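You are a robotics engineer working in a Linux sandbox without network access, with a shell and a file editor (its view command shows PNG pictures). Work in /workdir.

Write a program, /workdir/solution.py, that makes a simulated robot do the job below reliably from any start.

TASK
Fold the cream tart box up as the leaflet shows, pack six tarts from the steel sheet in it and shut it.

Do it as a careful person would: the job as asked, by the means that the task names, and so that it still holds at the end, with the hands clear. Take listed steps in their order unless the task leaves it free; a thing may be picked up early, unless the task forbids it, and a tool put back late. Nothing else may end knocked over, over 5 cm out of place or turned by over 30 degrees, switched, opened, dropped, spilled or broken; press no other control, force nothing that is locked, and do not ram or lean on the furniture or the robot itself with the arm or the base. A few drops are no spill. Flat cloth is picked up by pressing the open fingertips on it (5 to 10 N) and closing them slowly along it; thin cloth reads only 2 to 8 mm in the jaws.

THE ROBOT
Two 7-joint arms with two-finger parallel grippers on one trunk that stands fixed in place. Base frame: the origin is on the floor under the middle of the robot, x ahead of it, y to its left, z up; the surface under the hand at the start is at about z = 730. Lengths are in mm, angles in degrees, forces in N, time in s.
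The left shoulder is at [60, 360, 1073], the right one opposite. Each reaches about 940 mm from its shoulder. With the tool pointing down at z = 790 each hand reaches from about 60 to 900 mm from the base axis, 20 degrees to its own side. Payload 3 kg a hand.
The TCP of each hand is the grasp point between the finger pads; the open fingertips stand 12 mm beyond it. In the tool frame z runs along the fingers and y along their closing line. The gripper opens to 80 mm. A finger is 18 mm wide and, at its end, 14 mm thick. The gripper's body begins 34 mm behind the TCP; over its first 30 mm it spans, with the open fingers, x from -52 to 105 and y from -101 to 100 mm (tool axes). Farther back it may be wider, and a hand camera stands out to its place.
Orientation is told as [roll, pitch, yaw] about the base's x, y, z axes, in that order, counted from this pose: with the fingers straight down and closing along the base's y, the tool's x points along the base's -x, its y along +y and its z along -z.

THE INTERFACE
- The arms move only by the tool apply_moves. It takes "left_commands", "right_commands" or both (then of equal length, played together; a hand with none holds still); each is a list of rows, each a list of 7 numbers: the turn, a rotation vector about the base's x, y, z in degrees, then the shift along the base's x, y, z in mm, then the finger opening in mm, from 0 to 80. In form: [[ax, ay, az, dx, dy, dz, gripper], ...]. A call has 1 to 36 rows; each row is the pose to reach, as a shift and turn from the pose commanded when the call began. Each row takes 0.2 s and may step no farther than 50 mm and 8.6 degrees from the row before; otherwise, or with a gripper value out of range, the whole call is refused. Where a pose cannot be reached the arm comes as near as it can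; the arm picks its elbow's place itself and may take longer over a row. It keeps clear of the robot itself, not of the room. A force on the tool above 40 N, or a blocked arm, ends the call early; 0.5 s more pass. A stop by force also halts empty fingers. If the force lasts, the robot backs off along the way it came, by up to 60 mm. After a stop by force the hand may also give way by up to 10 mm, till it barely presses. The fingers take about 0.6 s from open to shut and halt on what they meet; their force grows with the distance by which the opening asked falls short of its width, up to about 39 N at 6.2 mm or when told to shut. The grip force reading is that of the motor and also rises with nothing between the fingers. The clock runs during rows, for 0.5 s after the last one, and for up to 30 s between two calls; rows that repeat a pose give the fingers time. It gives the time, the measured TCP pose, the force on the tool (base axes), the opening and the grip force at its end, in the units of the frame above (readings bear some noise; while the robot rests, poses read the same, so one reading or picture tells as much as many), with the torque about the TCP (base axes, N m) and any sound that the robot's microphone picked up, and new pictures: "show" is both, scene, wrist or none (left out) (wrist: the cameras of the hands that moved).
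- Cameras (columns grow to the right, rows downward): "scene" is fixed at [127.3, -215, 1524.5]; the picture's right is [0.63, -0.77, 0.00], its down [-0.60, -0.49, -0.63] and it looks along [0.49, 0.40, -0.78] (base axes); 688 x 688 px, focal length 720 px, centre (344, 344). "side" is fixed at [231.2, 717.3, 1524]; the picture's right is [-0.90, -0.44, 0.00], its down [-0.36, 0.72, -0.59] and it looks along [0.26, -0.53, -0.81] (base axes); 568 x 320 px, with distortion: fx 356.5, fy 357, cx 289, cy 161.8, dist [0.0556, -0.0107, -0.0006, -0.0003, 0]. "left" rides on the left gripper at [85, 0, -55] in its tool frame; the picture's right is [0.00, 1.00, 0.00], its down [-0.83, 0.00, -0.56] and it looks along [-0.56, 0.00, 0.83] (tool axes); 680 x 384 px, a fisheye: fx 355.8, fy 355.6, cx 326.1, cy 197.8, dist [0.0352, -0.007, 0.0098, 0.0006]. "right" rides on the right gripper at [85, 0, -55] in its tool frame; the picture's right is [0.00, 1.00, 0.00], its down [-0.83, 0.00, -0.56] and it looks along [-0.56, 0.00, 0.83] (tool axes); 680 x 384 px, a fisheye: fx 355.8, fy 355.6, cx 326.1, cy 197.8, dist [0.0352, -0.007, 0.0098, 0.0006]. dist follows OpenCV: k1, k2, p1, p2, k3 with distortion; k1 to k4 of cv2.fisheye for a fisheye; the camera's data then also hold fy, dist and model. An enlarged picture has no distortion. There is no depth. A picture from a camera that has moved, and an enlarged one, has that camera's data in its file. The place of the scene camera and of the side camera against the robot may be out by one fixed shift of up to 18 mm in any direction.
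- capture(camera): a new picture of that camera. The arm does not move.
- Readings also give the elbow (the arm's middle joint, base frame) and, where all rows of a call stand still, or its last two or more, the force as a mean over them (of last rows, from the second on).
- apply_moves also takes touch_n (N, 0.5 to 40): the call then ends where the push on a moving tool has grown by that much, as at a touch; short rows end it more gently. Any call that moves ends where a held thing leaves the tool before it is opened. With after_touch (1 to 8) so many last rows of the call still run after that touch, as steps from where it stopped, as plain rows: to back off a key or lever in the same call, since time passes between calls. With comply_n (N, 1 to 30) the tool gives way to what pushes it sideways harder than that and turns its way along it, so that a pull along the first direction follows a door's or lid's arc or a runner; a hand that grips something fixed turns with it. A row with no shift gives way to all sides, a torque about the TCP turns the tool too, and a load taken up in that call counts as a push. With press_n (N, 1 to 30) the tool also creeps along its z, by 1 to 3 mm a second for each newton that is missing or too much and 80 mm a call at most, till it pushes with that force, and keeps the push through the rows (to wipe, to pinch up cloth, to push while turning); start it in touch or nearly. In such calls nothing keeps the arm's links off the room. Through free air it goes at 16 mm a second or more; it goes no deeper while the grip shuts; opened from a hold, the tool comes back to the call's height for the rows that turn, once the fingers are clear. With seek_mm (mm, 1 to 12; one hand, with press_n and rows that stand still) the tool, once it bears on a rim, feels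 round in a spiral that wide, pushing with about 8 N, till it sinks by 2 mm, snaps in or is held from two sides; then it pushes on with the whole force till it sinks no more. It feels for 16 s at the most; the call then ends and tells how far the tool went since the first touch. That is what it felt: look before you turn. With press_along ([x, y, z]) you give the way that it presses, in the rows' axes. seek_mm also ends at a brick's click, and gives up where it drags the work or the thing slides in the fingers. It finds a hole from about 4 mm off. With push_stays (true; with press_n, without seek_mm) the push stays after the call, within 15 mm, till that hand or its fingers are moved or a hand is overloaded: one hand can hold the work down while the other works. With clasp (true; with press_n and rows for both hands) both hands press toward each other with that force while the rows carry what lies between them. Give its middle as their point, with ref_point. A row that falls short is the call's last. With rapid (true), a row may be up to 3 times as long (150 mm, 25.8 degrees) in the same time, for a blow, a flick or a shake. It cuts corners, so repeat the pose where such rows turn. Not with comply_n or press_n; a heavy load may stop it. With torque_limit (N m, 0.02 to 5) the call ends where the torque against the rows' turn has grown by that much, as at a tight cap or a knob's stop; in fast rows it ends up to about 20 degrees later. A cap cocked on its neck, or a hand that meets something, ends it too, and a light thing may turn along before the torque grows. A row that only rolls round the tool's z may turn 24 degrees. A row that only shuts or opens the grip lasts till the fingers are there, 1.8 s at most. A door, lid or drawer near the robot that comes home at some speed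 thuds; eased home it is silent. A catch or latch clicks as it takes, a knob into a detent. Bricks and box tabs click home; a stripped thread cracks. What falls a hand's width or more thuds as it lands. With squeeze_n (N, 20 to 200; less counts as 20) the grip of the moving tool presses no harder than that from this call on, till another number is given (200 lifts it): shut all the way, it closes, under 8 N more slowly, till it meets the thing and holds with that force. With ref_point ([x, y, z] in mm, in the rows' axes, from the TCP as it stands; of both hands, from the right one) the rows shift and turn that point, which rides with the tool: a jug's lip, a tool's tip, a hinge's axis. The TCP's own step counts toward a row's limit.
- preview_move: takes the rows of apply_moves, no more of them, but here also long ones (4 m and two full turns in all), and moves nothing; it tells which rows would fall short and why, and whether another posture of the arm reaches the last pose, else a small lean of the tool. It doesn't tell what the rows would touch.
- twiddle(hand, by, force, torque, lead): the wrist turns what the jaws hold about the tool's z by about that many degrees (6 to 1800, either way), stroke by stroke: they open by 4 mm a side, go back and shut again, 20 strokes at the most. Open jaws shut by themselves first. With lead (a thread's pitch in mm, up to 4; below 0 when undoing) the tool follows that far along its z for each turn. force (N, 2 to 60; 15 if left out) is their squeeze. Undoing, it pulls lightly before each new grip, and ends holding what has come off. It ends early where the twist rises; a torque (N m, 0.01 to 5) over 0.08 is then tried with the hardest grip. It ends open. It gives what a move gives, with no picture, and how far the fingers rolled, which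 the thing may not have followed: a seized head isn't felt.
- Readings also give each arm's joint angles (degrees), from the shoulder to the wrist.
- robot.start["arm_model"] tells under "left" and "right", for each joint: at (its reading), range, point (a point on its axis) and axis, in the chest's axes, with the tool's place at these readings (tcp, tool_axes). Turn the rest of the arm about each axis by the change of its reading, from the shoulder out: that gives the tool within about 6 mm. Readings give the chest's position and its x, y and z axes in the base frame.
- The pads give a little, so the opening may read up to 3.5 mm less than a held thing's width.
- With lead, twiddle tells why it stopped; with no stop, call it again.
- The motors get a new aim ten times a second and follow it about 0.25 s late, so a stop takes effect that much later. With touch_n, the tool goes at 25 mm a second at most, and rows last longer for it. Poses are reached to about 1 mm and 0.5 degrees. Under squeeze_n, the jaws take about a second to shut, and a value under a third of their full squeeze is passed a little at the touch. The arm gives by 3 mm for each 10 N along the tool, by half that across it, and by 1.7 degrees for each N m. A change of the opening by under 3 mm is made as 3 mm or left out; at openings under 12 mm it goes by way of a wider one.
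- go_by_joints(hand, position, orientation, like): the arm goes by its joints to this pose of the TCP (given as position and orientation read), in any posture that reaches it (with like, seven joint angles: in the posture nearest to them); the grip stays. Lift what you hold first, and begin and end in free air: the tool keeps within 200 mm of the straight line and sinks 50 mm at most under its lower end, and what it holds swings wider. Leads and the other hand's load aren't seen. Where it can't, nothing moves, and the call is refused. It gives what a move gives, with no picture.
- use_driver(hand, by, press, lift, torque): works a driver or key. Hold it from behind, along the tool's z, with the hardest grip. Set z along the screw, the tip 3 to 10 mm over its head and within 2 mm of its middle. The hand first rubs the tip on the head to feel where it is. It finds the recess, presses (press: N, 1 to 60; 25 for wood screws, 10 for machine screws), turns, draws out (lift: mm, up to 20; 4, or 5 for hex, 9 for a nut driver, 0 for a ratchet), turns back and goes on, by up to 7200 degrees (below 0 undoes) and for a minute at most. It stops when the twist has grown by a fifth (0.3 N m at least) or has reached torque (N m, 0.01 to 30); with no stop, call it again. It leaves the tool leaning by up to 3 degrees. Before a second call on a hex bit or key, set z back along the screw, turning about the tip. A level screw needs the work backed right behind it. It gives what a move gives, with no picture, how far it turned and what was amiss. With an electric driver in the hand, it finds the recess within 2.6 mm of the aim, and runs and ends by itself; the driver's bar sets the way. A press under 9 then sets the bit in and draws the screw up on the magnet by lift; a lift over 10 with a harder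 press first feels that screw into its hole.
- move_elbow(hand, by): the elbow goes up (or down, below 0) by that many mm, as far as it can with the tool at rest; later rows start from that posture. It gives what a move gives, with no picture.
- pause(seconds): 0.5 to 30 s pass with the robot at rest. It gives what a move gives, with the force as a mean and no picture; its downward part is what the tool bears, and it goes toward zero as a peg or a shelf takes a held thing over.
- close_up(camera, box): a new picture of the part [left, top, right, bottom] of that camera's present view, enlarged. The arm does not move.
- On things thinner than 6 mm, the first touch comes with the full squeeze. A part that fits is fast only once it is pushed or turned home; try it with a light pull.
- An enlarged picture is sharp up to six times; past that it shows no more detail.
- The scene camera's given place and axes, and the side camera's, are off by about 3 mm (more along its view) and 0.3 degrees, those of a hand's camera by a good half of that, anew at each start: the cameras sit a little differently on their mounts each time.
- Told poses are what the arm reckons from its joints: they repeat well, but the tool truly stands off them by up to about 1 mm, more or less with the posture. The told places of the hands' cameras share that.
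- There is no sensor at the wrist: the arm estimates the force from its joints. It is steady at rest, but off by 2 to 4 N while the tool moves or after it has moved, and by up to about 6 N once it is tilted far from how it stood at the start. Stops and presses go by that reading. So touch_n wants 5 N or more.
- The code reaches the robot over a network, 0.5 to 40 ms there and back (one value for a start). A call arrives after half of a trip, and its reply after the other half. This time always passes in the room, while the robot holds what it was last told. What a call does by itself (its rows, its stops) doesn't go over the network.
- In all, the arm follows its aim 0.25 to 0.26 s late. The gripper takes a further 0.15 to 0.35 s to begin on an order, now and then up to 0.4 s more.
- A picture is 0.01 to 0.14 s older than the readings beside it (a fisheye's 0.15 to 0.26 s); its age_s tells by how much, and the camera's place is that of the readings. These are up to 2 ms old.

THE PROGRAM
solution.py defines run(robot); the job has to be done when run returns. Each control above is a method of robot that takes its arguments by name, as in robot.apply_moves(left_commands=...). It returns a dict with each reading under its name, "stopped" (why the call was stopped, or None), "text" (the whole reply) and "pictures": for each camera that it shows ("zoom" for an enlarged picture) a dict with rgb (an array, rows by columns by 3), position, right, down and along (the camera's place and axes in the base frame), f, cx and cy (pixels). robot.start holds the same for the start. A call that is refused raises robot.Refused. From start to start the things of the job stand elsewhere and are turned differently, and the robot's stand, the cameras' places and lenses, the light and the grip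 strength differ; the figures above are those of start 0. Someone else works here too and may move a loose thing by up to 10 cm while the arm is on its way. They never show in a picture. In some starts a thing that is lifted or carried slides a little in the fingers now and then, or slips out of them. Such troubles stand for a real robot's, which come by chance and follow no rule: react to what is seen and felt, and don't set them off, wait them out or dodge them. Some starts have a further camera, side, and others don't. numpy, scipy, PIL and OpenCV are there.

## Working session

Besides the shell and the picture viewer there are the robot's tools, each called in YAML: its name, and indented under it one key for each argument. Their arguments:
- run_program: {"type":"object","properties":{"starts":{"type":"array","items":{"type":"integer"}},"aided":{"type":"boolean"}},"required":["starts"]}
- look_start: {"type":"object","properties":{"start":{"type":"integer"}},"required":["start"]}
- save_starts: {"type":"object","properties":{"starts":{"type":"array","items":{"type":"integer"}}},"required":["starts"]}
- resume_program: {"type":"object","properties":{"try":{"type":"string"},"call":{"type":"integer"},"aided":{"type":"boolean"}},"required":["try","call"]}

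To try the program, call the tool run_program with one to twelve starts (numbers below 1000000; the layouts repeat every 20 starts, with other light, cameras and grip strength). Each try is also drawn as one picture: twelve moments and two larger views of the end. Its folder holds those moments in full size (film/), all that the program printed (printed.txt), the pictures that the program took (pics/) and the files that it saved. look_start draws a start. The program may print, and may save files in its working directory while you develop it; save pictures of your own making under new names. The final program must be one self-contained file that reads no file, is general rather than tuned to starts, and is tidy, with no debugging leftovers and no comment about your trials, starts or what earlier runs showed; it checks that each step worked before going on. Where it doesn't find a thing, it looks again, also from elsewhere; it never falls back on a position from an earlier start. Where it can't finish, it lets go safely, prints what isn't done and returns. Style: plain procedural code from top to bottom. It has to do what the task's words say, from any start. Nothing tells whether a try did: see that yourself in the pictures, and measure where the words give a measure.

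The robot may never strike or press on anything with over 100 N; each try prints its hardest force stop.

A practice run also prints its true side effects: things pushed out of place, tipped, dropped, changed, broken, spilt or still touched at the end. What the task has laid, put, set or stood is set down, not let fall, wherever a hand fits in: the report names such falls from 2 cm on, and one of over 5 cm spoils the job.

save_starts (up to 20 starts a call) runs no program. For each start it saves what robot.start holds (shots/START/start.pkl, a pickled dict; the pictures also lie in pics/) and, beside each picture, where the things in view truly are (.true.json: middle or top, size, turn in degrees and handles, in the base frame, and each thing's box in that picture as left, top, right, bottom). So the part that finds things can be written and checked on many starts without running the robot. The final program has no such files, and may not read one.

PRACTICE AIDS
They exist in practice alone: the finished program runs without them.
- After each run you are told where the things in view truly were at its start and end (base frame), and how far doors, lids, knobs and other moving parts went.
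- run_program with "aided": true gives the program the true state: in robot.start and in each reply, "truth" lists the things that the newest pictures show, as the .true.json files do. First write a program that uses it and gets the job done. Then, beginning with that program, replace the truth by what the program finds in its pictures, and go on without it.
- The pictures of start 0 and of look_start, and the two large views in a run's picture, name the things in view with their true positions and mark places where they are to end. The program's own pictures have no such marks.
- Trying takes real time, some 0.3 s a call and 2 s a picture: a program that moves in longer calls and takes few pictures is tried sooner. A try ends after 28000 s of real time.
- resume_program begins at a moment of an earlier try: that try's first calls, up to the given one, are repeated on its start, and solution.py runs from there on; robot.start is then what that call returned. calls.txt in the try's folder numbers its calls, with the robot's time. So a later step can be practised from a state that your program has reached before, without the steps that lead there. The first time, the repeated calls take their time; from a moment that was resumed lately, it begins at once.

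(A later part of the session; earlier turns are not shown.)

```bash
cd /workdir; cat src/d_look.py src/e_fold.py
```

```text
# ---------------------------------------------------------------- keeping track of the box

PARKED = {'left': above(370, 490, 290, -90), 'right': above(420, -170, 290, 90)}


def let_go():
    """Free both hands from whatever they touch and lift them clear."""
    for _ in range(3):
        ways = {}
        for hand in HANDS:
            position, axes, opening = S['aim'][hand]
            loose = position, axes, max(opening, 28) if S['reply'][hand + '_finger_gap'] > 1.5 else opening
            rise = max(0, 100 - tip_height(hand))
            ways[hand] = [loose] * 4 + [raised(loose, rise / 5), raised(loose, rise)]
        try:
            return move_both(ways, mm=15)
        except Trouble as trouble:
            print('On letting go:', trouble)


def lift_to(goals):
    """Bring hands to goals high over the table, one by one where they are in each other's way."""
    try:
        go(goals, 200)
    except Trouble:
        let_go()
        for hand in sorted(HANDS, key=tip_height, reverse=True):
            go({hand: PARKED[hand]}, 280)
        go(goals, 280)
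    for hand in goals:
        set_posture(hand)


def overview():
    """A picture of the box from each hand, high on either side of it."""
    corners = np.vstack(list(panel_corners(S['box']).values()))
    x, y, _ = (corners.min(0) + corners.max(0)) / 2
    x, y = np.clip(x, 380, 560), np.clip(y, 0, 340)
    lift_to({'left': above(x, y + 135, 280, -90), 'right': above(x, y - 135, 280, 90)})
    return [snap(hand) for hand in HANDS]


def distance_moved(a, b):
    return np.linalg.norm((to_world([(0, -100, 0), (0, 200, 0)], a) - to_world([(0, -100, 0), (0, 200, 0)], b)), axis=1).max()


def locate(choices=({},), hinges=()):
    """Look where the box is and which of several sets of hinge angles it has. Gives how far it has moved."""
    before = S['box']
    box = {**before, **choices[0]}
    for attempt in range(4):
        views = overview()
        if attempt:
            span = 24 if attempt == 1 else 60
            box = search(views, box, box['yaw'] + np.arange(-span, span + 1, 4))
        box = fit(views, box)[0]
        box, agreeing, spread = fit(views, scan_hinges(views, box, choices), hinges, (10, 6, 4, 3))
        if agreeing > 60 and spread < 1.5 and contradiction(views, box) < 0.15:
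            S['box'] = box
            return distance_moved(before, box)
        if attempt:
            S['box'] = box
    raise Unfinished('the box cannot be made out')


def hover(stance, height=200, close=False):
    """Bring hands to poses just over the box and make sure that it is still where it was seen.

    For work with the hands close together, the left forearm is first swung out of the right hand's way.
    """
    if close:
        set_posture('left', 15)
    go({hand: world(pose) for hand, pose in stance.items()}, height)
    for _ in range(6 if close else 0):
        if 0 < forearm_swing('left') < 33 and reading('left', 'elbow')[1] < S['wall'] - 160:
            S['reply'] = S['robot'].move_elbow(hand='left', by=-12)
            sync('left')
    views = [snap(hand) for hand in HANDS]
    box = fit(views, S['box'])[0]
    if distance_moved(box, S['box']) > 5 or contradiction(views, box) > 0.35:
        raise Trouble('the box has moved')


def gather_tarts(views):
    """The tarts that the views show, each from the camera that is most nearly over it."""
    sightings = [(np.linalg.norm(tart - view['position'][:2]), tuple(tart)) for view in views for tart in find_tarts(view, 22.5)]
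    tarts = []
    for distance, tart in sorted(sightings):
        if distance < 420 and all(np.linalg.norm(other - tart) > 30 for other in tarts):
            tarts.append(np.array(tart))
    return tarts


def survey():
    """Find the flat blank, the tarts and the bounds of the table, and calibrate the hand cameras on the blank."""
    views = [view_of(hand, S['robot'].start['pictures'][hand]) for hand in HANDS if hand in S['robot'].start['pictures']]
    for x, apart in ((480, 0), (400, -70), (540, 50)):
        lift_to({'left': above(x, 420 + apart, 290, -90), 'right': above(x, -150 - apart, 290, 90)})
        fresh = [snap(hand) for hand in HANDS]
        S['box'] = fit(fresh, search(fresh, ORIGIN, np.arange(-180, 180, 5)))[0]
        if contradiction(fresh, S['box']) < 0.3:
            break
    else:
        raise Unfinished('the blank is not to be seen')
    for _ in range(3):
        blank = overview()
        x, y, _ = to_world((0, 60, 0))
        x = np.clip(x - 70, 370, 480)
        lift_to({'left': above(x, min(y + 130, 480), 280, -10), 'right': above(x, y - 150, 280, 20)})
        blank += [snap(hand) for hand in HANDS]
        box = calibrate(blank, fit(blank, S['box'])[0])
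        if contradiction(blank, box) < 0.1:
            break
        S['mount'] = {hand: np.zeros(7) for hand in HANDS}
        S['box'] = fit(blank[2:], search(blank[2:], box, box['yaw'] + np.arange(-40, 41, 4)))[0]
    S['box'] = box
    views += fresh + blank
    for x, y in ((420, -100), (560, -100), (480, 150)):
        if len(gather_tarts(views)) >= 6:
            break
        lift_to({'left': PARKED['left'], 'right': above(x, y, 280, 90)})
        views.append(snap('right'))
    tarts = gather_tarts(views)
    if len(tarts) < 4:
        raise Unfinished('the tarts are not to be seen')
    S['sheet'] = cv2.minAreaRect(np.float32(tarts))
    S['sheet top'] = 26
    read_table(views)


# ---------------------------------------------------------------- moving the box

def on_card(x, y, camera_side):
    return at((x, y, CARD), leaning(camera_side), 0)


def on_side(hand, z=16, opening=None, y=20):
    """Astride the side wall that is nearer to the hand."""
    if opening is None:
        opening = 36 if S['box'].get(hand + ' side', 0) > 70 else 80
    return at((92 * SIDE[hand], y, z), leaning(Y * SIDE[hand]), opening)


SLIDE_GRIPS = [{'left': on_card(*left, left_side), 'right': on_card(*right, right_side)}
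               for left, right in (((118, 100), (-118, -103)), ((118, 100), (-20, -150)), ((20, 200), (20, -150)),
                                   ((40, 100), (-118, -103)), ((-20, 100), (-20, -150)))
               for left_side in (X, Y) for right_side in (-X, -Y)]


def along_path(pose, path):
    return [world(pose, dict(zip(PLACE, place))) for place in path]


def slide(goal):
    """Slide the flat blank to a place under the shut fingers of both hands."""
    line = np.linspace(box_place(), goal, 6)
    grip = max(SLIDE_GRIPS, key=lambda g: min(work_margin([g], line).min(), 15))
    path = plan_path(goal, [grip])
    hover({hand: raised(pose, 70) for hand, pose in grip.items()})
    move_both({hand: [world(raised(pose, 4))] for hand, pose in grip.items()}, mm=15)
    move_both({hand: [world(raised(pose, -2.5))] for hand, pose in grip.items()}, mm=1.8)
    move_both({hand: along_path(raised(pose, -2.5), path) for hand, pose in grip.items()}, mm=12, degrees=2.2)
    S['box'] = {**S['box'], **dict(zip(PLACE, goal))}
    move_both({hand: [world(raised(pose, z)) for z in (4, 12, 80)] for hand, pose in grip.items()})


def pinch_side(hand, y=20):
    work(hand, [on_side(hand, y=y)], mm=15)
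    work(hand, [on_side(hand, opening=0, y=y)] * 5, squeeze_n=25)
    if S['reply'][hand + '_finger_gap'] < 0.8:
        raise Trouble('the side wall is not between the fingers')


def release_side(hand, y=20):
    work(hand, [on_side(hand, opening=0, y=y)] + [on_side(hand, y=y)] * 4 + [on_side(hand, 90, y=y)], mm=20)


def carry(goal, hands):
    """Take the box by a side wall and lead it over the table to a place."""
    line = np.linspace(box_place(), goal, 6)
    hand = max(hands, key=lambda h: hand_margin(h, on_side(h), line).min())
    path = plan_path(goal, [{hand: on_side(hand)}])
    lift_to({OTHER[hand]: PARKED[OTHER[hand]]})
    hover({hand: on_side(hand, 75)})
    pinch_side(hand)
    move(hand, along_path(on_side(hand, 17.5, 0), path), mm=12, degrees=4)
    S['box'] = {**S['box'], **dict(zip(PLACE, goal))}
    release_side(hand)


def make_room(stances, later, yaws):
    """Move the box, if need be, to where the hands have room for their stances."""
    for attempt in range(5):
        goal, best = best_place(stances, later, yaws)
        room = work_margin(stances, [box_place()])[0]
        if room >= min(best - 5, 4) - 2 * attempt and yaws[0] - 6 < S['box']['yaw'] < yaws[1] + 6:
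            return
        upright = [hand for hand in HANDS if S['box'].get(hand + ' side', 0) > 36]
        if upright:
            carry(goal, upright)
        else:
            slide(goal)
        locate(hinges=[hand + ' side' for hand in upright if S['box'][hand + ' side'] < 85])


# ---------------------------------------------------------------- folding

def press_down(hand, pin):
    """Pin the card to the table with about 24 N."""
    work(hand, [raised(pin, 3)], mm=15)
    idle = reading(hand, 'contact_force')[2]
    work(hand, [raised(pin, -7)], mm=2.1)
    force = max(reading(hand, 'contact_force')[2] - idle, 8)
    work(hand, [raised(pin, -np.clip(7 * 24 / force, 7, 14))], mm=2.1)
    S['pinned at'] = measured(hand)[0]


def follow_pin(hand):
    """Allow for the card having slid as far as the pinning hand has given way."""
    (dx, dy, _), S['pinned at'] = measured(hand)[0] - S['pinned at'], measured(hand)[0]
    S['box'] = {**S['box'], 'x': S['box']['x'] + dx, 'y': S['box']['y'] + dy}


def lift_off(hand, pin):
    work(hand, [raised(pin, 4)], mm=4)
    work(hand, [raised(pin, 80)], mm=20)


def skim_height(hand, pose, gap):
    """Feel for the table under a pose of height 0. Gives the aim at which the fingertips clear it by a gap."""
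    work(hand, [raised(pose, 2.5)], mm=15)
    work(hand, [raised(pose, -2.2)], mm=0.7)
    z = tip_height(hand) + gap
    work(hand, [raised(pose, z)] * 3)
    return 2 * z - tip_height(hand)


def flap(name, hand, crease, out, length, opening, top, hold, pin):
    """A flap that one hand bends to an angle and holds there for some seconds, while the other pins the card."""
    return {'name': name, 'hand': hand, 'crease': np.array([*crease, 0.0]), 'out': out, 'length': length,
            'opening': opening, 'top': top, 'hold': hold, 'pin': pin}


def pin_at(x, y, camera_side):
    return at((x, y, CARD), leaning(camera_side), 80)


SIDES = [flap(hand + ' side', hand, (91.5 * s, 25 * s), X * s, 45, 60, 139, 20, pin_at(-62 * s, -40 * s, -X * s))
         for hand, s in (('right', -1), ('left', 1))]
WINGS = [flap(hand + ' wing', hand, (86.6 * s, 205), X * s, 37, 36, 155, 12, pin_at(-58 * s, 205, -X * s))
         for hand, s in (('left', 1), ('right', -1))]
TUCK = flap('tuck', 'left', (0, 264.5), Y, 36.5, 60, 116, 12, at((0, 137, CARD + 1.2), leaning(-Y, 8), 80))
BACK = flap('back wall', 'left', (0, 76.5), Y, 188, 60, 90, 8, on_side('right', 12, 0, -25))


def by_flap(part, distance, z, lean=0):
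    """The inner edges of the fingertips at a distance out from a flap's crease and at a height."""
    return at(part['crease'] + part['out'] * distance + Z * z, leaning(part['out'], lean), part['opening'], TIP_FRONT)


def under_flap(part, angle, overlap=9):
    """The fingers behind the edge of a flap that stands at an angle."""
    lean = min(15, 178 - angle)
    slope, length = max(angle, 90 - lean), part['length']
    if angle < 90:
        overlap = min(overlap, (length * sin(angle) - 2 - 18 * sin(lean)) / sin(slope))
    return by_flap(part, length * cos(angle) + CARD / 2 * sin(angle) - overlap * cos(slope),
                   length * sin(angle) + CARD / 2 * (1 - cos(angle)) - overlap * sin(slope), lean)


def flap_stances(part):
    poses = [by_flap(part, part['length'] + 5, 0), by_flap(part, part['length'] + 5, 7, 15),
             under_flap(part, 90), under_flap(part, part['top'])]
    return [{part['hand']: pose, OTHER[part['hand']]: part['pin']} for pose in poses]


def fold_flap(part):
    """Push on the flap's edge and lift it by friction, get under it, bend it well over and hold it."""
    hand, pinning, length = part['hand'], OTHER[part['hand']], part['length']
    hover({hand: by_flap(part, length + 5, 75), pinning: raised(part['pin'], 72)}, close=part is not TUCK)
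    press_down(pinning, part['pin'])
    z = skim_height(hand, by_flap(part, length + 5, 0), 0.7)
    work(hand, [by_flap(part, length + 3, z), by_flap(part, length - 9, z)], mm=2.2)
    work(hand, [by_flap(part, length * cos(angle) - 9, z + length * sin(angle), min(15, 2.3 * angle))
                for angle in np.r_[1, 2.5, 4, 6, 8, 11:56:4, 55, 55, 55, 55, 55]])
    work(hand, [by_flap(part, length * cos(angle) + out, length * sin(angle), 15) for angle, out in ((48, -5), (42, 2), (30, 8))]
         + [by_flap(part, length + 7, 7, 15)], mm=5)
    follow_pin(pinning)
    work(hand, [by_flap(part, length - 3, 6.5, 15)], mm=3)
    work(hand, [under_flap(part, angle) for angle in np.r_[24:61:4, np.linspace(67, part['top'], 13)]])
    pause(part['hold'])
    work(hand, [under_flap(part, angle) for angle in np.linspace(part['top'] - 10, 70, 8)]
         + [by_flap(part, 22, 45, 8), by_flap(part, 26, 75)])
    lift_off(pinning, part['pin'])


def ear(side, end, hand, pin):
    return {'name': f'{side} {end} ear', 'hand': hand, 'x': SIDE[side], 'y': 1 if end == 'back' else -1, 'pin': pin}


EARS = [ear('right', 'back', 'right', pin_at(68, 170, X)), ear('left', 'back', 'left', pin_at(-64, -107, -X)),
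        ear('right', 'front', 'right', pin_at(64, 170, X)), ear('left', 'front', 'right', pin_at(64, 170, X))]


def behind_ear(part, angle, z=14):
    """The shut fingers behind an ear that is turned in by an angle."""
    sx, sy = part['x'], part['y']
    along, normal = np.array([-sx * sin(angle), sy * cos(angle), 0]), np.array([sx * cos(angle), sy * sin(angle), 0])
    hinge = np.array([sx * np.interp(angle, [60, 120], [93.5, 98.5]), sy * 73.5, z])
    if angle <= 90:
        lever, edge = np.interp(angle, [-25, -10, 60, 90], [32, 44, 44, 48]), 9 * sx
    else:
        lever, edge = np.interp(angle, [90, 120], [30, 40]), -9 * sx
    axes = leaning(-X, -sx * np.interp(angle, [50, 90], [20, 0]))
    return at(hinge + along * lever + normal * CARD / 2 + Y * sy * 14, axes, 0, (edge, 0, TIP[2]))


def ear_stances(part):
    return [{part['hand']: behind_ear(part, angle), OTHER[part['hand']]: part['pin']} for angle in (-15, 10, 50, 90, 135)]


def fold_ear(part):
    hand, pinning = part['hand'], OTHER[part['hand']]
    hover({hand: behind_ear(part, -25, 80), pinning: raised(part['pin'], 72)}, close=part is EARS[0])
    press_down(pinning, part['pin'])
    work(hand, [behind_ear(part, -25)], mm=15)
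    work(hand, [behind_ear(part, angle) for angle in np.r_[-10:135:10, 135]])
    pause(8)
    work(hand, [behind_ear(part, angle) for angle in np.r_[120:55:-15, 55]] + [behind_ear(part, 55, 75)])
    lift_off(pinning, part['pin'])


FRONT_PIN = pin_at(55, 92, X)
FRONT_CREASE, FRONT_EDGE = -76.5, -170.2


def by_front(x, y, z, lean=0, opening=38):
    """The outer face of the finger that is nearer to the box, at its tip."""
    return at((x, y, z), rot(X, lean) @ leaning(-X), opening, (0, opening / 2 + 14, TIP[2]))


def front_stances():
    poses = [by_front(-18, FRONT_EDGE - 8, 0, 0, 0), by_front(-68, FRONT_EDGE - 14, 5.5), by_front(-68, -38, 10)]
    return [{'left': FRONT_PIN, 'right': pose} for pose in poses]


def roll_front():
    """Raise the front wall, roll the inner wall over the ears and pinch it till its tabs sit in the slots."""
    hover({'right': by_front(-18, FRONT_EDGE - 4, 80, 0, 0), 'left': raised(FRONT_PIN, 75)})
    press_down('left', FRONT_PIN)
    z = skim_height('right', by_front(-18, FRONT_EDGE - 4, 0, 0, 0), 0.6)
    work('right', [by_front(-18, FRONT_EDGE + push, z, 0, 0) for push in (-2, 6)], mm=2.2)
    work('right', [by_front(-18, FRONT_CREASE - np.sqrt(87.8 ** 2 - h ** 2), z + h, min(10, 1.8 * h), 0)
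                   for h in (0.7, 2, 3.5, 5.5, 8, 11, 14, 18, 22, 26, 30, 35, 40, 45, 50)])
    work('right', [by_front(-18, FRONT_CREASE - np.sqrt(93.8 ** 2 - h ** 2), h - 9, 10, 0) for h in (45, 35, 25)]
         + [by_front(-18, FRONT_EDGE - 8, 6, 10, 0)], mm=8)
    outside = by_front(-68, FRONT_EDGE - 14, 5.5)
    work('right', [opened(outside, 0)] + [outside] * 3, mm=15)
    work('right', [by_front(-68, FRONT_CREASE - 96.5 * cos(a) - CARD / 2 * sin(a) + 1.5, max(5.5, 96.5 * sin(a) - 9.5),
                            np.interp(a, [10, 30], [0, 10])) for a in np.r_[6:51:4, 55:91:5]])
    work('right', [by_front(-68, FRONT_CREASE + 40 * sin(a) - CARD / 2 * cos(a), 46.7 + 40 * cos(a) + CARD / 2 * sin(a), 10)
                   for a in np.arange(7.5, 76, 7.5)]
         + [by_front(-68, -38, h, np.interp(h, [15, 37], [0, 10])) for h in range(53, 22, -4)]
         + [by_front(-68, -39, h, np.interp(h, [15, 37], [0, 10])) for h in (20, 15, 10)])
    pinch = at((-68, -73, 10), leaning(-X), 0)
    for opening in (28, 18, 12, 0):
        work('right', [opened(pinch, opening)] * 3, squeeze_n=25)
    work('right', [pinch] * 5, squeeze_n=200)
    pulled = at((-68, -78, 10), leaning(-X), 0)
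    work('right', [pulled, raised(pulled, 7)], mm=1.5)
    thickness = S['reply']['right_finger_gap']
    work('right', [raised(pinch, 7), pinch], mm=1.5)
    work('right', [opened(pinch, 30)] * 4 + [raised(opened(pinch, 30), 70)], mm=15)
    lift_off('left', FRONT_PIN)
    return thickness


def back_stances():
    poses = [by_flap(BACK, 215, 0), by_flap(BACK, 203, 12, 15), under_flap(BACK, 90, 15)]
    return [{'left': pose, 'right': BACK['pin']} for pose in poses]


def raise_back():
    """Lift the lid at its far end and swing it up with the back wall, while the other hand holds a side."""
    hover({'left': by_flap(BACK, 215, 75), 'right': on_side('right', 80, y=-25)})
    pinch_side('right', -25)
    work('right', [BACK['pin']], mm=1.5)
    z = skim_height('left', by_flap(BACK, 215, 0), 1.2)
    work('left', [by_flap(BACK, 194, z)], mm=6)
    work('left', [by_flap(BACK, 185.4, z)], mm=2.2)
    work('left', [by_flap(BACK, 185.4 * cos(angle), z + 185.4 * sin(angle), min(15, 2 * angle))
                  for angle in np.r_[0.4, 1, 2, 3, 4, 6, 8, 10:41:3]])
    work('left', [by_flap(BACK, 185.4 * cos(angle), z + 185.4 * sin(angle), 15) for angle in (35, 30, 25, 20, 15, 10, 6)]
         + [by_flap(BACK, 203, 12, 15)])
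    work('left', [under_flap(BACK, angle, 15) for angle in np.r_[8:65:4, 66:91:4]])
    pause(BACK['hold'])
    work('left', [under_flap(BACK, angle, 15) for angle in range(84, 35, -6)] + [by_flap(BACK, 205, 95, 15), by_flap(BACK, 205, 215, 15)])
    release_side('right', -25)
```

```bash
cd /workdir; cat src/f_pack.py src/g_run.py src/z_dev.py; cat dev.py devx.sh lg.sh fn.sh ed.py src/t_x.py
```

```text
# ---------------------------------------------------------------- packing

TART_SPOTS = [(-49, 27, -45), (0, 27, 45), (49, 27, 45), (-49, -23, 45), (0, -23, 45), (49, -23, 45)]
TART_GRIP = 37.5


def over_spot(spot, z, opening=TART_GRIP):
    return at((spot[0], spot[1], z), rot(Z, spot[2]) @ leaning(-Y), opening)


def pack_stances():
    return [{'right': over_spot(spot, 7)} for spot in TART_SPOTS[::2] + TART_SPOTS[-1:]]


def in_box(tart):
    x, y, _ = to_box([*tart, TABLE])
    return abs(x) < 90 and abs(y) < 76


def look_at_tarts():
    """The tarts in the box and those outside it."""
    x, y = S['sheet'][0]
    bx, by, _ = to_world((0, 0, 0))
    lift_to({'left': above(np.clip(bx, 380, 560), np.clip(by + 100, y + 270, 480), 280, -90), 'right': above(x, y - 70, 250, 90)})
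    tarts = gather_tarts([snap(hand) for hand in HANDS])
    return [tart for tart in tarts if in_box(tart)], [tart for tart in tarts if not in_box(tart)]


def pick_yaw(tart, wanted):
    """The hand's turn nearest to the wanted one that keeps it clear of the leaflet."""
    def worth(yaw):
        tcp, axes, _ = above(*tart, 8, yaw)
        return min(leaflet_distance(tcp + HAND_BODY @ axes.T).min(), 20) - 0.05 * abs(yaw - wanted)

    return max(np.arange(0, 151, 7.5), key=worth)


def pick_tart(tart, yaw):
    """Look at a tart from close by, then close the fingers on it in small steps so that it keeps no dent."""
    for _ in range(4):
        go({'right': above(*tart, 45, yaw, 54)}, 70)
        seen = find_tarts(snap('right'), 22.5)
        nearest = min(seen, key=lambda t: np.linalg.norm(t - tart), default=None)
        if nearest is None or in_box(nearest):
            raise Trouble('the tart is not where it was seen')
        off, tart = np.linalg.norm(nearest - tart), nearest
        if off < 7:
            break
    else:
        raise Trouble('the tart keeps moving')
    move('right', [above(*tart, 32, yaw, 54), above(*tart, 8, yaw, 54)], mm=8)
    for opening in TART_GRIP + 3.3 * np.arange(3, -1, -1):
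        move('right', [above(*tart, 8, yaw, opening)] * 2)
    move('right', [above(*tart, z, yaw, TART_GRIP) for z in (11, 15, 24, 34)])


def pack_tart(tart, spot):
    yaw = pick_yaw(tart, yaw_of('right', world(over_spot(spot, 7))))
    pick_tart(tart, yaw)
    ahead = world(at((np.clip(to_box([*tart, TABLE])[0], -60, 60), -125, 36), over_spot(spot, 7)[1], TART_GRIP))
    move('right', [ahead, raised(ahead, 22)], mm=25)
    work('right', [over_spot(spot, 58), over_spot(spot, 58)], mm=25)
    work('right', [over_spot(spot, 13)], mm=12)
    work('right', [over_spot(spot, 7)], mm=2)
    work('right', [over_spot(spot, 7, 45)] * 4 + [over_spot(spot, 75, 45)], mm=15)


def pack():
    for _ in range(12):
        inside, outside = look_at_tarts()
        if len(inside) >= 6:
            S['sheet top'] = 10
            return
        free = [spot for spot in TART_SPOTS
                if all(np.linalg.norm(to_box([*tart, TABLE])[:2] - spot[:2]) > 30 for tart in inside)]
        if outside and free:
            lift_to({'left': PARKED['left']})
            try:
                pack_tart(max(outside, key=lambda tart: tart[1]), free[0])
            except Trouble as trouble:
                print('On packing:', trouble)
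                let_go()
    raise Unfinished('not all six tarts are packed')


# ---------------------------------------------------------------- shutting

def under_lid(angle, overlap):
    """The fingers behind the lid's far end while it swings up, with the back wall lagging behind it."""
    wall, slope = np.interp(angle, [44, 98, 130], [33, 70, 90]), max(angle, 75)
    y = 76.5 + 45 * cos(wall) + 143 * cos(angle) + CARD / 2 * sin(angle) - overlap * cos(slope)
    z = 45 * sin(wall) + 143 * sin(angle) + CARD / 2 * (1 - cos(angle)) - overlap * sin(slope)
    return at((0, y, z), leaning(Y, 15), 60, TIP_FRONT)


def on_lid(ajar, lever, lean=15, deeper=0):
    """The fingertips on top of the lid, at a distance from its crease, while it is ajar by an angle."""
    y, z = 78.7 - lever * cos(ajar) + CARD / 2 * sin(ajar), 46.4 + lever * sin(ajar) + CARD / 2 * cos(ajar)
    return at((0, y, z - deeper), leaning(Y, lean), 60, TIP_FRONT)


def on_front(y, z):
    return at((0, y, z), leaning(-Y, 35), 60)


def by_tuck(y, z, lean=20):
    return at((0, y, z), leaning(-Y, lean), 60, TIP_FRONT)


def shut_stances():
    return [{'left': under_lid(28, 14), 'right': on_front(-78, 43)}, {'left': on_lid(12, 55, 2), 'right': by_tuck(-58, 59)},
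            {'right': at((0, -170, 110), leaning(-Y), 60)}]


def shut_lid():
    """Swing the lid over, guide its tuck in behind the front wall and press it home."""
    start = under_lid(28, 14)
    hover({'left': raised(start, 130), 'right': on_front(-78, 75)}, 220)
    work('right', [on_front(-78, 56)], mm=10)
    work('right', [on_front(-78, 43)], mm=1.5)
    work('left', [start], mm=25)
    work('left', [under_lid(angle, np.interp(angle, [70, 100], [14, 20])) for angle in np.r_[32:101:4, 105:126:5]])
    work('left', [on_lid(ajar, np.interp(ajar, [38, 52], [55, 118])) for ajar in range(52, 37, -1)])
    work('right', [on_front(-90, 54), by_tuck(-105, 72, 25)], mm=8)
    work('left', [on_lid(ajar, 55, np.interp(ajar, [22, 38], [12, 15])) for ajar in range(36, 21, -2)])
    work('right', [by_tuck(-88, 73)], mm=8)
    work('right', [by_tuck(-55, 73)], mm=3)
    angles = range(21, 11, -1)
    move_both({'left': [world(on_lid(ajar, 55, ajar - 10, 1)) for ajar in angles],
               'right': [world(by_tuck(np.interp(ajar, [12, 21], [-58, -55]), np.interp(ajar, [12, 21], [59, 72]))) for ajar in angles]})
    work('right', [by_tuck(-80, 62)], mm=4)
    work('right', [at((0, -170, 110), leaning(-Y), 60)], mm=20)
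    work('left', [on_lid(ajar, 55, min(2, ajar), 3) for ajar in (10, 8, 6, 4, 2, 0)] + [on_lid(0, 55, 0, 4)])
    pause(10)
    work('left', [on_lid(0, 55, 0, -10)], mm=2)
    work('left', [on_lid(0, 55, 0, -100)], mm=20)


# ---------------------------------------------------------------- the job

TRIES = 3
WALL_YAWS, WING_YAWS, LID_YAWS = (20, 65), (55, 100), (-10, 15)
LOCKED_FRONT = {'front wall': 89, 'wall top': 78, 'inner wall': 101, 'left side': 88.5, 'right side': 88.5}


def attempt(stances, later, yaws, action, *arguments):
    """Make room for a step and run it; where it meets trouble, free the hands. Tells whether it ran through."""
    try:
        make_room(stances, later, yaws)
        action(*arguments)
        return True
    except Trouble as trouble:
        print('Trouble:', trouble)
        let_go()
        return False


def do_flap(part, least, later, yaws):
    name = part['name']
    for _ in range(TRIES):
        attempt(flap_stances(part), later, yaws, fold_flap, part)
        locate([{name: angle} for angle in (least + 10, least + 20, least, least - 12, 40, 25, 10, 0)], [name])
        if S['box'][name] >= least:
            return
    raise Unfinished(f'the {name} does not stay up')


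def do_ear(part, later):
    name = part['name']
    for _ in range(TRIES):
        through = attempt(ear_stances(part), later, WALL_YAWS, fold_ear, part)
        moved = locate([{name: angle} for angle in (82, 40, 20, 0)])
        if through and moved < 8 and S['box'][name] > 60:
            return
    raise Unfinished(f'the {name} is not folded in')


def do_front():
    loose = [{'front wall': a, 'wall top': b, 'inner wall': c}
             for a, b, c in ((70, 60, 60), (55, 45, 45), (50, 0, 0), (35, 0, 0), (20, 0, 0), (10, 0, 0), (0, 0, 0))]
    for _ in range(TRIES):
        through = attempt(front_stances(), [], WALL_YAWS, roll_front)
        locate([LOCKED_FRONT] + loose)
        if through and S['box']['front wall'] == LOCKED_FRONT['front wall']:
            return
    raise Unfinished('the front wall is not locked')


def do_back(later):
    for _ in range(TRIES):
        attempt(back_stances(), later, LID_YAWS, raise_back)
        locate([{'back wall': angle, 'lid': 4} for angle in (35, 42, 50, 28, 20, 10, 0)], ['back wall', 'lid'])
        if S['box']['back wall'] + S['box']['lid'] > 30:
            return
    raise Unfinished('the back wall does not stay up')


def do_lid():
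    for _ in range(1):
        attempt(shut_stances(), [], LID_YAWS, shut_lid)
        locate([{'back wall': a, 'lid': b} for a, b in ((88, 92), (80, 70), (70, 50), (60, 30), (50, 10), (35, 4))], ['back wall', 'lid'])
        if S['box']['back wall'] + S['box']['lid'] > 170:
            return
    raise Unfinished('the lid is not shut')


def steps():
    walls = [flap_stances(part) for part in SIDES] + [ear_stances(part) for part in EARS] + [front_stances()]
    lid = back_stances() + pack_stances() + shut_stances()
    return ([(survey,)]
            + [(do_flap, part, 70, sum(walls[i + 1:], []), WALL_YAWS) for i, part in enumerate(SIDES)]
            + [(do_ear, part, sum(walls[i + 3:], [])) for i, part in enumerate(EARS)]
            + [(do_front,)]
            + [(do_flap, part, 78, flap_stances(WINGS[1]), WING_YAWS) for part in WINGS]
            + [(do_flap, TUCK, 54, lid, LID_YAWS), (do_back, lid), (pack,), (do_lid,)])


def begin(robot):
    S.update(robot=robot, reply=robot.start, arms=robot.start['arm_model'], chest=np.array(robot.start['chest position']),
             mat={}, mount={hand: np.zeros(7) for hand in HANDS})
    S['shoulder'] = {hand: S['chest'] + S['arms'][hand]['point'][0] for hand in HANDS}
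    S['aim'] = {hand: measured(hand) + (80,) for hand in HANDS}


def run(robot):
    begin(robot)
    try:
        for action, *arguments in steps():
            action(*arguments)
        print('The box is folded, packed and shut.')
    except (Trouble, Unfinished) as reason:
        let_go()
        print('Not done:', reason)


# ---- development harness
import json, time, traceback
np.set_printoptions(precision=1, suppress=True, linewidth=200)
RESUME = None
LAST = 99
D = {'T': {}, 'n': 0, 'tarts': [], 'fmax': 0}
TN = {'lid flap': 'tuck'}
def log(*a):
    with open('log.txt', 'a') as f: print('%4d %5.0f' % (D['n'], S['reply'].get('time', 0)), *a, file=f)
def note(r):
    ts = r.get('truth') or []
    for t in ts:
        n = t['name'].replace('cream tart box ', '')
        n = n.replace('left', 'R').replace('right', 'left').replace('R', 'right').replace('lid wing', 'wing'); n = TN.get(n, n)
        D['T'][n] = t
    if any(t['name'] == 'tart' for t in ts): D['tarts'] = [t['centre'] for t in ts if t['name'] == 'tart']
class Spy:
    def __init__(s, r): s.r = r; s.start = r.start; s.Refused = r.Refused
    def __getattr__(s, k):
        def f(**kw):
            r = getattr(s.r, k)(**kw); D['n'] += 1; note(r)
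            if k == 'apply_moves':
                ls = [l[:150] for l in r['text'].split('\n') if 'short by' in l or 'sound' in l or 'heard' in l]
                if ls or r['stopped']: log('   !!', (r['stopped'] or '')[:150], ls)
                with open('moves.txt', 'a') as o:
                    print(D['n'], '%.1f' % r['time'], [x.name for x in traceback.extract_stack() if x.name not in ('f', 'w', 'move_both', 'move', 'work')][-1], end=' ', file=o)
                    if 'box' in S:
                        keep = S['reply']; S['reply'] = r
                        for h in HANDS:
                            p, A = measured(h); print(h[0].upper() + ('*' if h + '_commands' in kw else ''), to_box(p + A @ TIP), 'F', box_force(h), 'g%.1f/%.1f' % (r[h + '_finger_gap'], r[h + '_finger_force']), 'sw %.0f ey %.0f' % (forearm_swing(h), r[h + '_elbow'][1]), end=' | ', file=o)
                        S['reply'] = keep
                    print(file=o)
            return r
        return f
def short(n): return ''.join(w[0] for w in n.split()) if ' ' in n else n
def boxstr(b): return '(%.1f %.1f %.1f) ' % (b['x'], b['y'], b['yaw']) + ' '.join('%s=%.0f' % (short(k), v) for k, v in b.items() if k not in PLACE and abs(v) > 0.5)
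def truthstr():
    t = D['T'].get('cream tart box')
    if not t: return ''
    return 'TRUE (%d %d %d t%d) ' % (*t['centre'][:2], t['yaw'], t['tilt']) + ' '.join('%s=%.0f' % (short(k), v['now']) for k, v in D['T'].items() if abs(v.get('now', 0)) > 0.5)
def wrap(name, before=None, after=None):
    g = globals()[name]
    def w(*a, **k):
        if before: before(*a, **k)
        r = g(*a, **k)
        if after: after(r, *a, **k)
        return r
    w.__name__ = name; globals()[name] = w
wrap('fit', after=lambda r, *a, **k: D.update(fit=r))
wrap('contradiction', after=lambda r, views, box: log('     fit', boxstr({k: box[k] for k in PLACE}), 'n %d spread %.2f contra %.2f' % (D['fit'][1], D['fit'][2], r)))
wrap('locate', after=lambda r, *a, **k: log('  located', 'moved %.1f' % r, boxstr(S['box']), '|', truthstr()))
wrap('survey', after=lambda r: log('  survey', boxstr(S['box']), truthstr(), 'edge', S['edge'], 'wall', S['wall'], 'leaflet', np.array(S['leaflet']), np.array(S['sheet'][0]), np.array(S['sheet'][1]), S['mount']))
wrap('slide', before=lambda g: log('  slide to', g))
wrap('carry', before=lambda g, h: log('  carry to', g))
wrap('make_room', after=lambda r, st, *a: log('  room %.0f' % work_margin(st, [box_place()])[0]))
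wrap('roll_front', after=lambda r: log('  thickness', r))
wrap('look_at_tarts', after=lambda r: log('  tarts in', [to_box([*t, 730])[:2].round().tolist() for t in r[0]], 'out', [t.round().tolist() for t in r[1]], 'TRUE', D['tarts']))
_print = print
def print(*a, **k):
    if 'file' not in k: log('PRINT', *[str(x)[:200] for x in a])
    _print(*a, **k)
_steps = steps
def plain(v):
    if isinstance(v, dict): return {k: plain(x) for k, x in v.items()}
    if isinstance(v, (list, tuple, np.ndarray)): return [plain(x) for x in v]
    return v.item() if isinstance(v, np.generic) else v
def steps():
    for i, st in enumerate(_steps()):
        if (RESUME and i < RESUME['step']) or i > LAST: continue
        log('STEP', i, st[0].__name__, st[1]['name'] if len(st) > 1 and isinstance(st[1], dict) else '')
        with open('state.jsonl', 'a') as f: _print(json.dumps({'step': i, 'call': D['n'], 'S': plain({k: v for k, v in S.items() if k not in ('robot', 'reply', 'aim')})}), file=f)
        yield st
_begin = begin
def begin(robot):
    robot = Spy(robot); note(robot.start)
    if not RESUME: return _begin(robot)
    S.update(RESUME['S']); D['n'] = RESUME['call']; S.update(robot=robot, reply=robot.start, chest=np.array(S['chest']))
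    for k in ('mount', 'shoulder'): S[k] = {h: np.array(v) for h, v in S[k].items()}
    S['aim'] = {h: measured(h) + (min(80, robot.start[h + '_finger_gap']),) for h in HANDS}
#!/usr/bin/env python3
"""dev.py [last] | dev.py RUN STEP [last]: build solution.py with the harness"""
import sys,glob,json,py_compile
s=''.join(open(f).read() for f in sorted(glob.glob('/workdir/src/[a-g]_*.py')))+open('/workdir/src/z_dev.py').read()
a=sys.argv[1:]
if len(a)>=2:
    d=glob.glob('/workdir/runs/'+a[0]+'*')[0]
    st=[j for j in map(json.loads,open(d+'/state.jsonl')) if j['step']==int(a[1])][0]
    s=s.replace('RESUME = None','RESUME = '+repr(st)); print(d.split('/')[-1],'call',st['call']); a=a[2:]
if a: s=s.replace('LAST = 99','LAST = '+a[0])
open('/workdir/solution.py','w').write(s); py_compile.compile('/workdir/solution.py',doraise=True)
#!/bin/bash
./dev.py $1 $2; cat ${3:-src/t_x.py} >> solution.py; python3 -m py_compile solution.py
#!/bin/bash
for d in runs/$1*; do echo "== $d"; grep -v '     fit' $d/log.txt | sed -e "s/{'left': array.*//" -e 's/out of reach, approached as far as the arm can//' | cut -c1-${2:-190}; done
m () 
{ 
    awk -v a=$2 -v b=$3 '$1>=a && $1<=b' runs/$1/moves.txt | sed -e 's/  */ /g' -e 's/\[ /[/g' | cut -c1-170;
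    echo
}
import re
def sub(f,a,b,n=1):
    s=open(f).read(); assert s.count(a)>=1,(f,a); open(f,'w').write(s.replace(a,b) if n==0 else s.replace(a,b,n))
def between(f,a,b,new):
    s=open(f).read(); i=s.index(a); j=s.index(b,i) if b else len(s); open(f,'w').write(s[:i]+new+s[j:])
A,B,C,Dl,E,F,G,Zd=['/workdir/src/'+x for x in ('a_motion.py','b_vision.py','c_plan.py','d_look.py','e_fold.py','f_pack.py','g_run.py','z_dev.py')]


def steps():
    yield (experiment,)

def angle_of(name):
    S['robot'].capture(camera='right'); return D['T'][name]['now']

def experiment():
    S['box']={'x':471.3,'y':188.2,'yaw':19.3}
    part=SIDES[0]; hand,pinning,length='right','left',45
    Zs=(1,2,3.5,5.5,8.5)
    for name,p,zs,leans in (('base',9,Zs,(3,6,10,15,15)),('nolean',9,Zs,(0,)*6),('p14',14,Zs,(3,6,10,15,15)),('p14nolean',14,Zs,(0,)*6),
                            ('p14lean5',14,Zs,(3,5,5,5,5)),('p18',18,Zs,(3,6,10,15,15))):
        hover({hand: by_flap(part, length + 5, 75), pinning: raised(part['pin'], 72)},close=True)
        press_down(pinning, part['pin'])
        z = skim_height(hand, by_flap(part, length + 5, 0), 0.7)
        work(hand, [by_flap(part, length + 3, z), by_flap(part, length - p, z)], mm=2.2)
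        out=[]
        for h,l in [(0,0)]+list(zip(zs,leans)):
            work(hand,[by_flap(part,np.sqrt(45**2-h*h)-p,z+h,l)])
            q,A=measured(hand); t=to_box(q+A@TIP_FRONT); f=box_force(hand)
            out.append('x%.1f z%.1f F%.0f,%.0f a%.1f'%(t[0],t[2],f[0],f[2],angle_of('right side')))
        log(name,'z0 %.1f sw %.0f pin %.1f'%(z,forearm_swing('left'),np.linalg.norm(measured('left')[0]-S['pinned at'])),' | '.join(out))
        work(hand,[by_flap(part,length-p,z),by_flap(part,length+8,z+1),by_flap(part,length+8,75)],mm=6); lift_off(pinning,part['pin'])
        locate()
```

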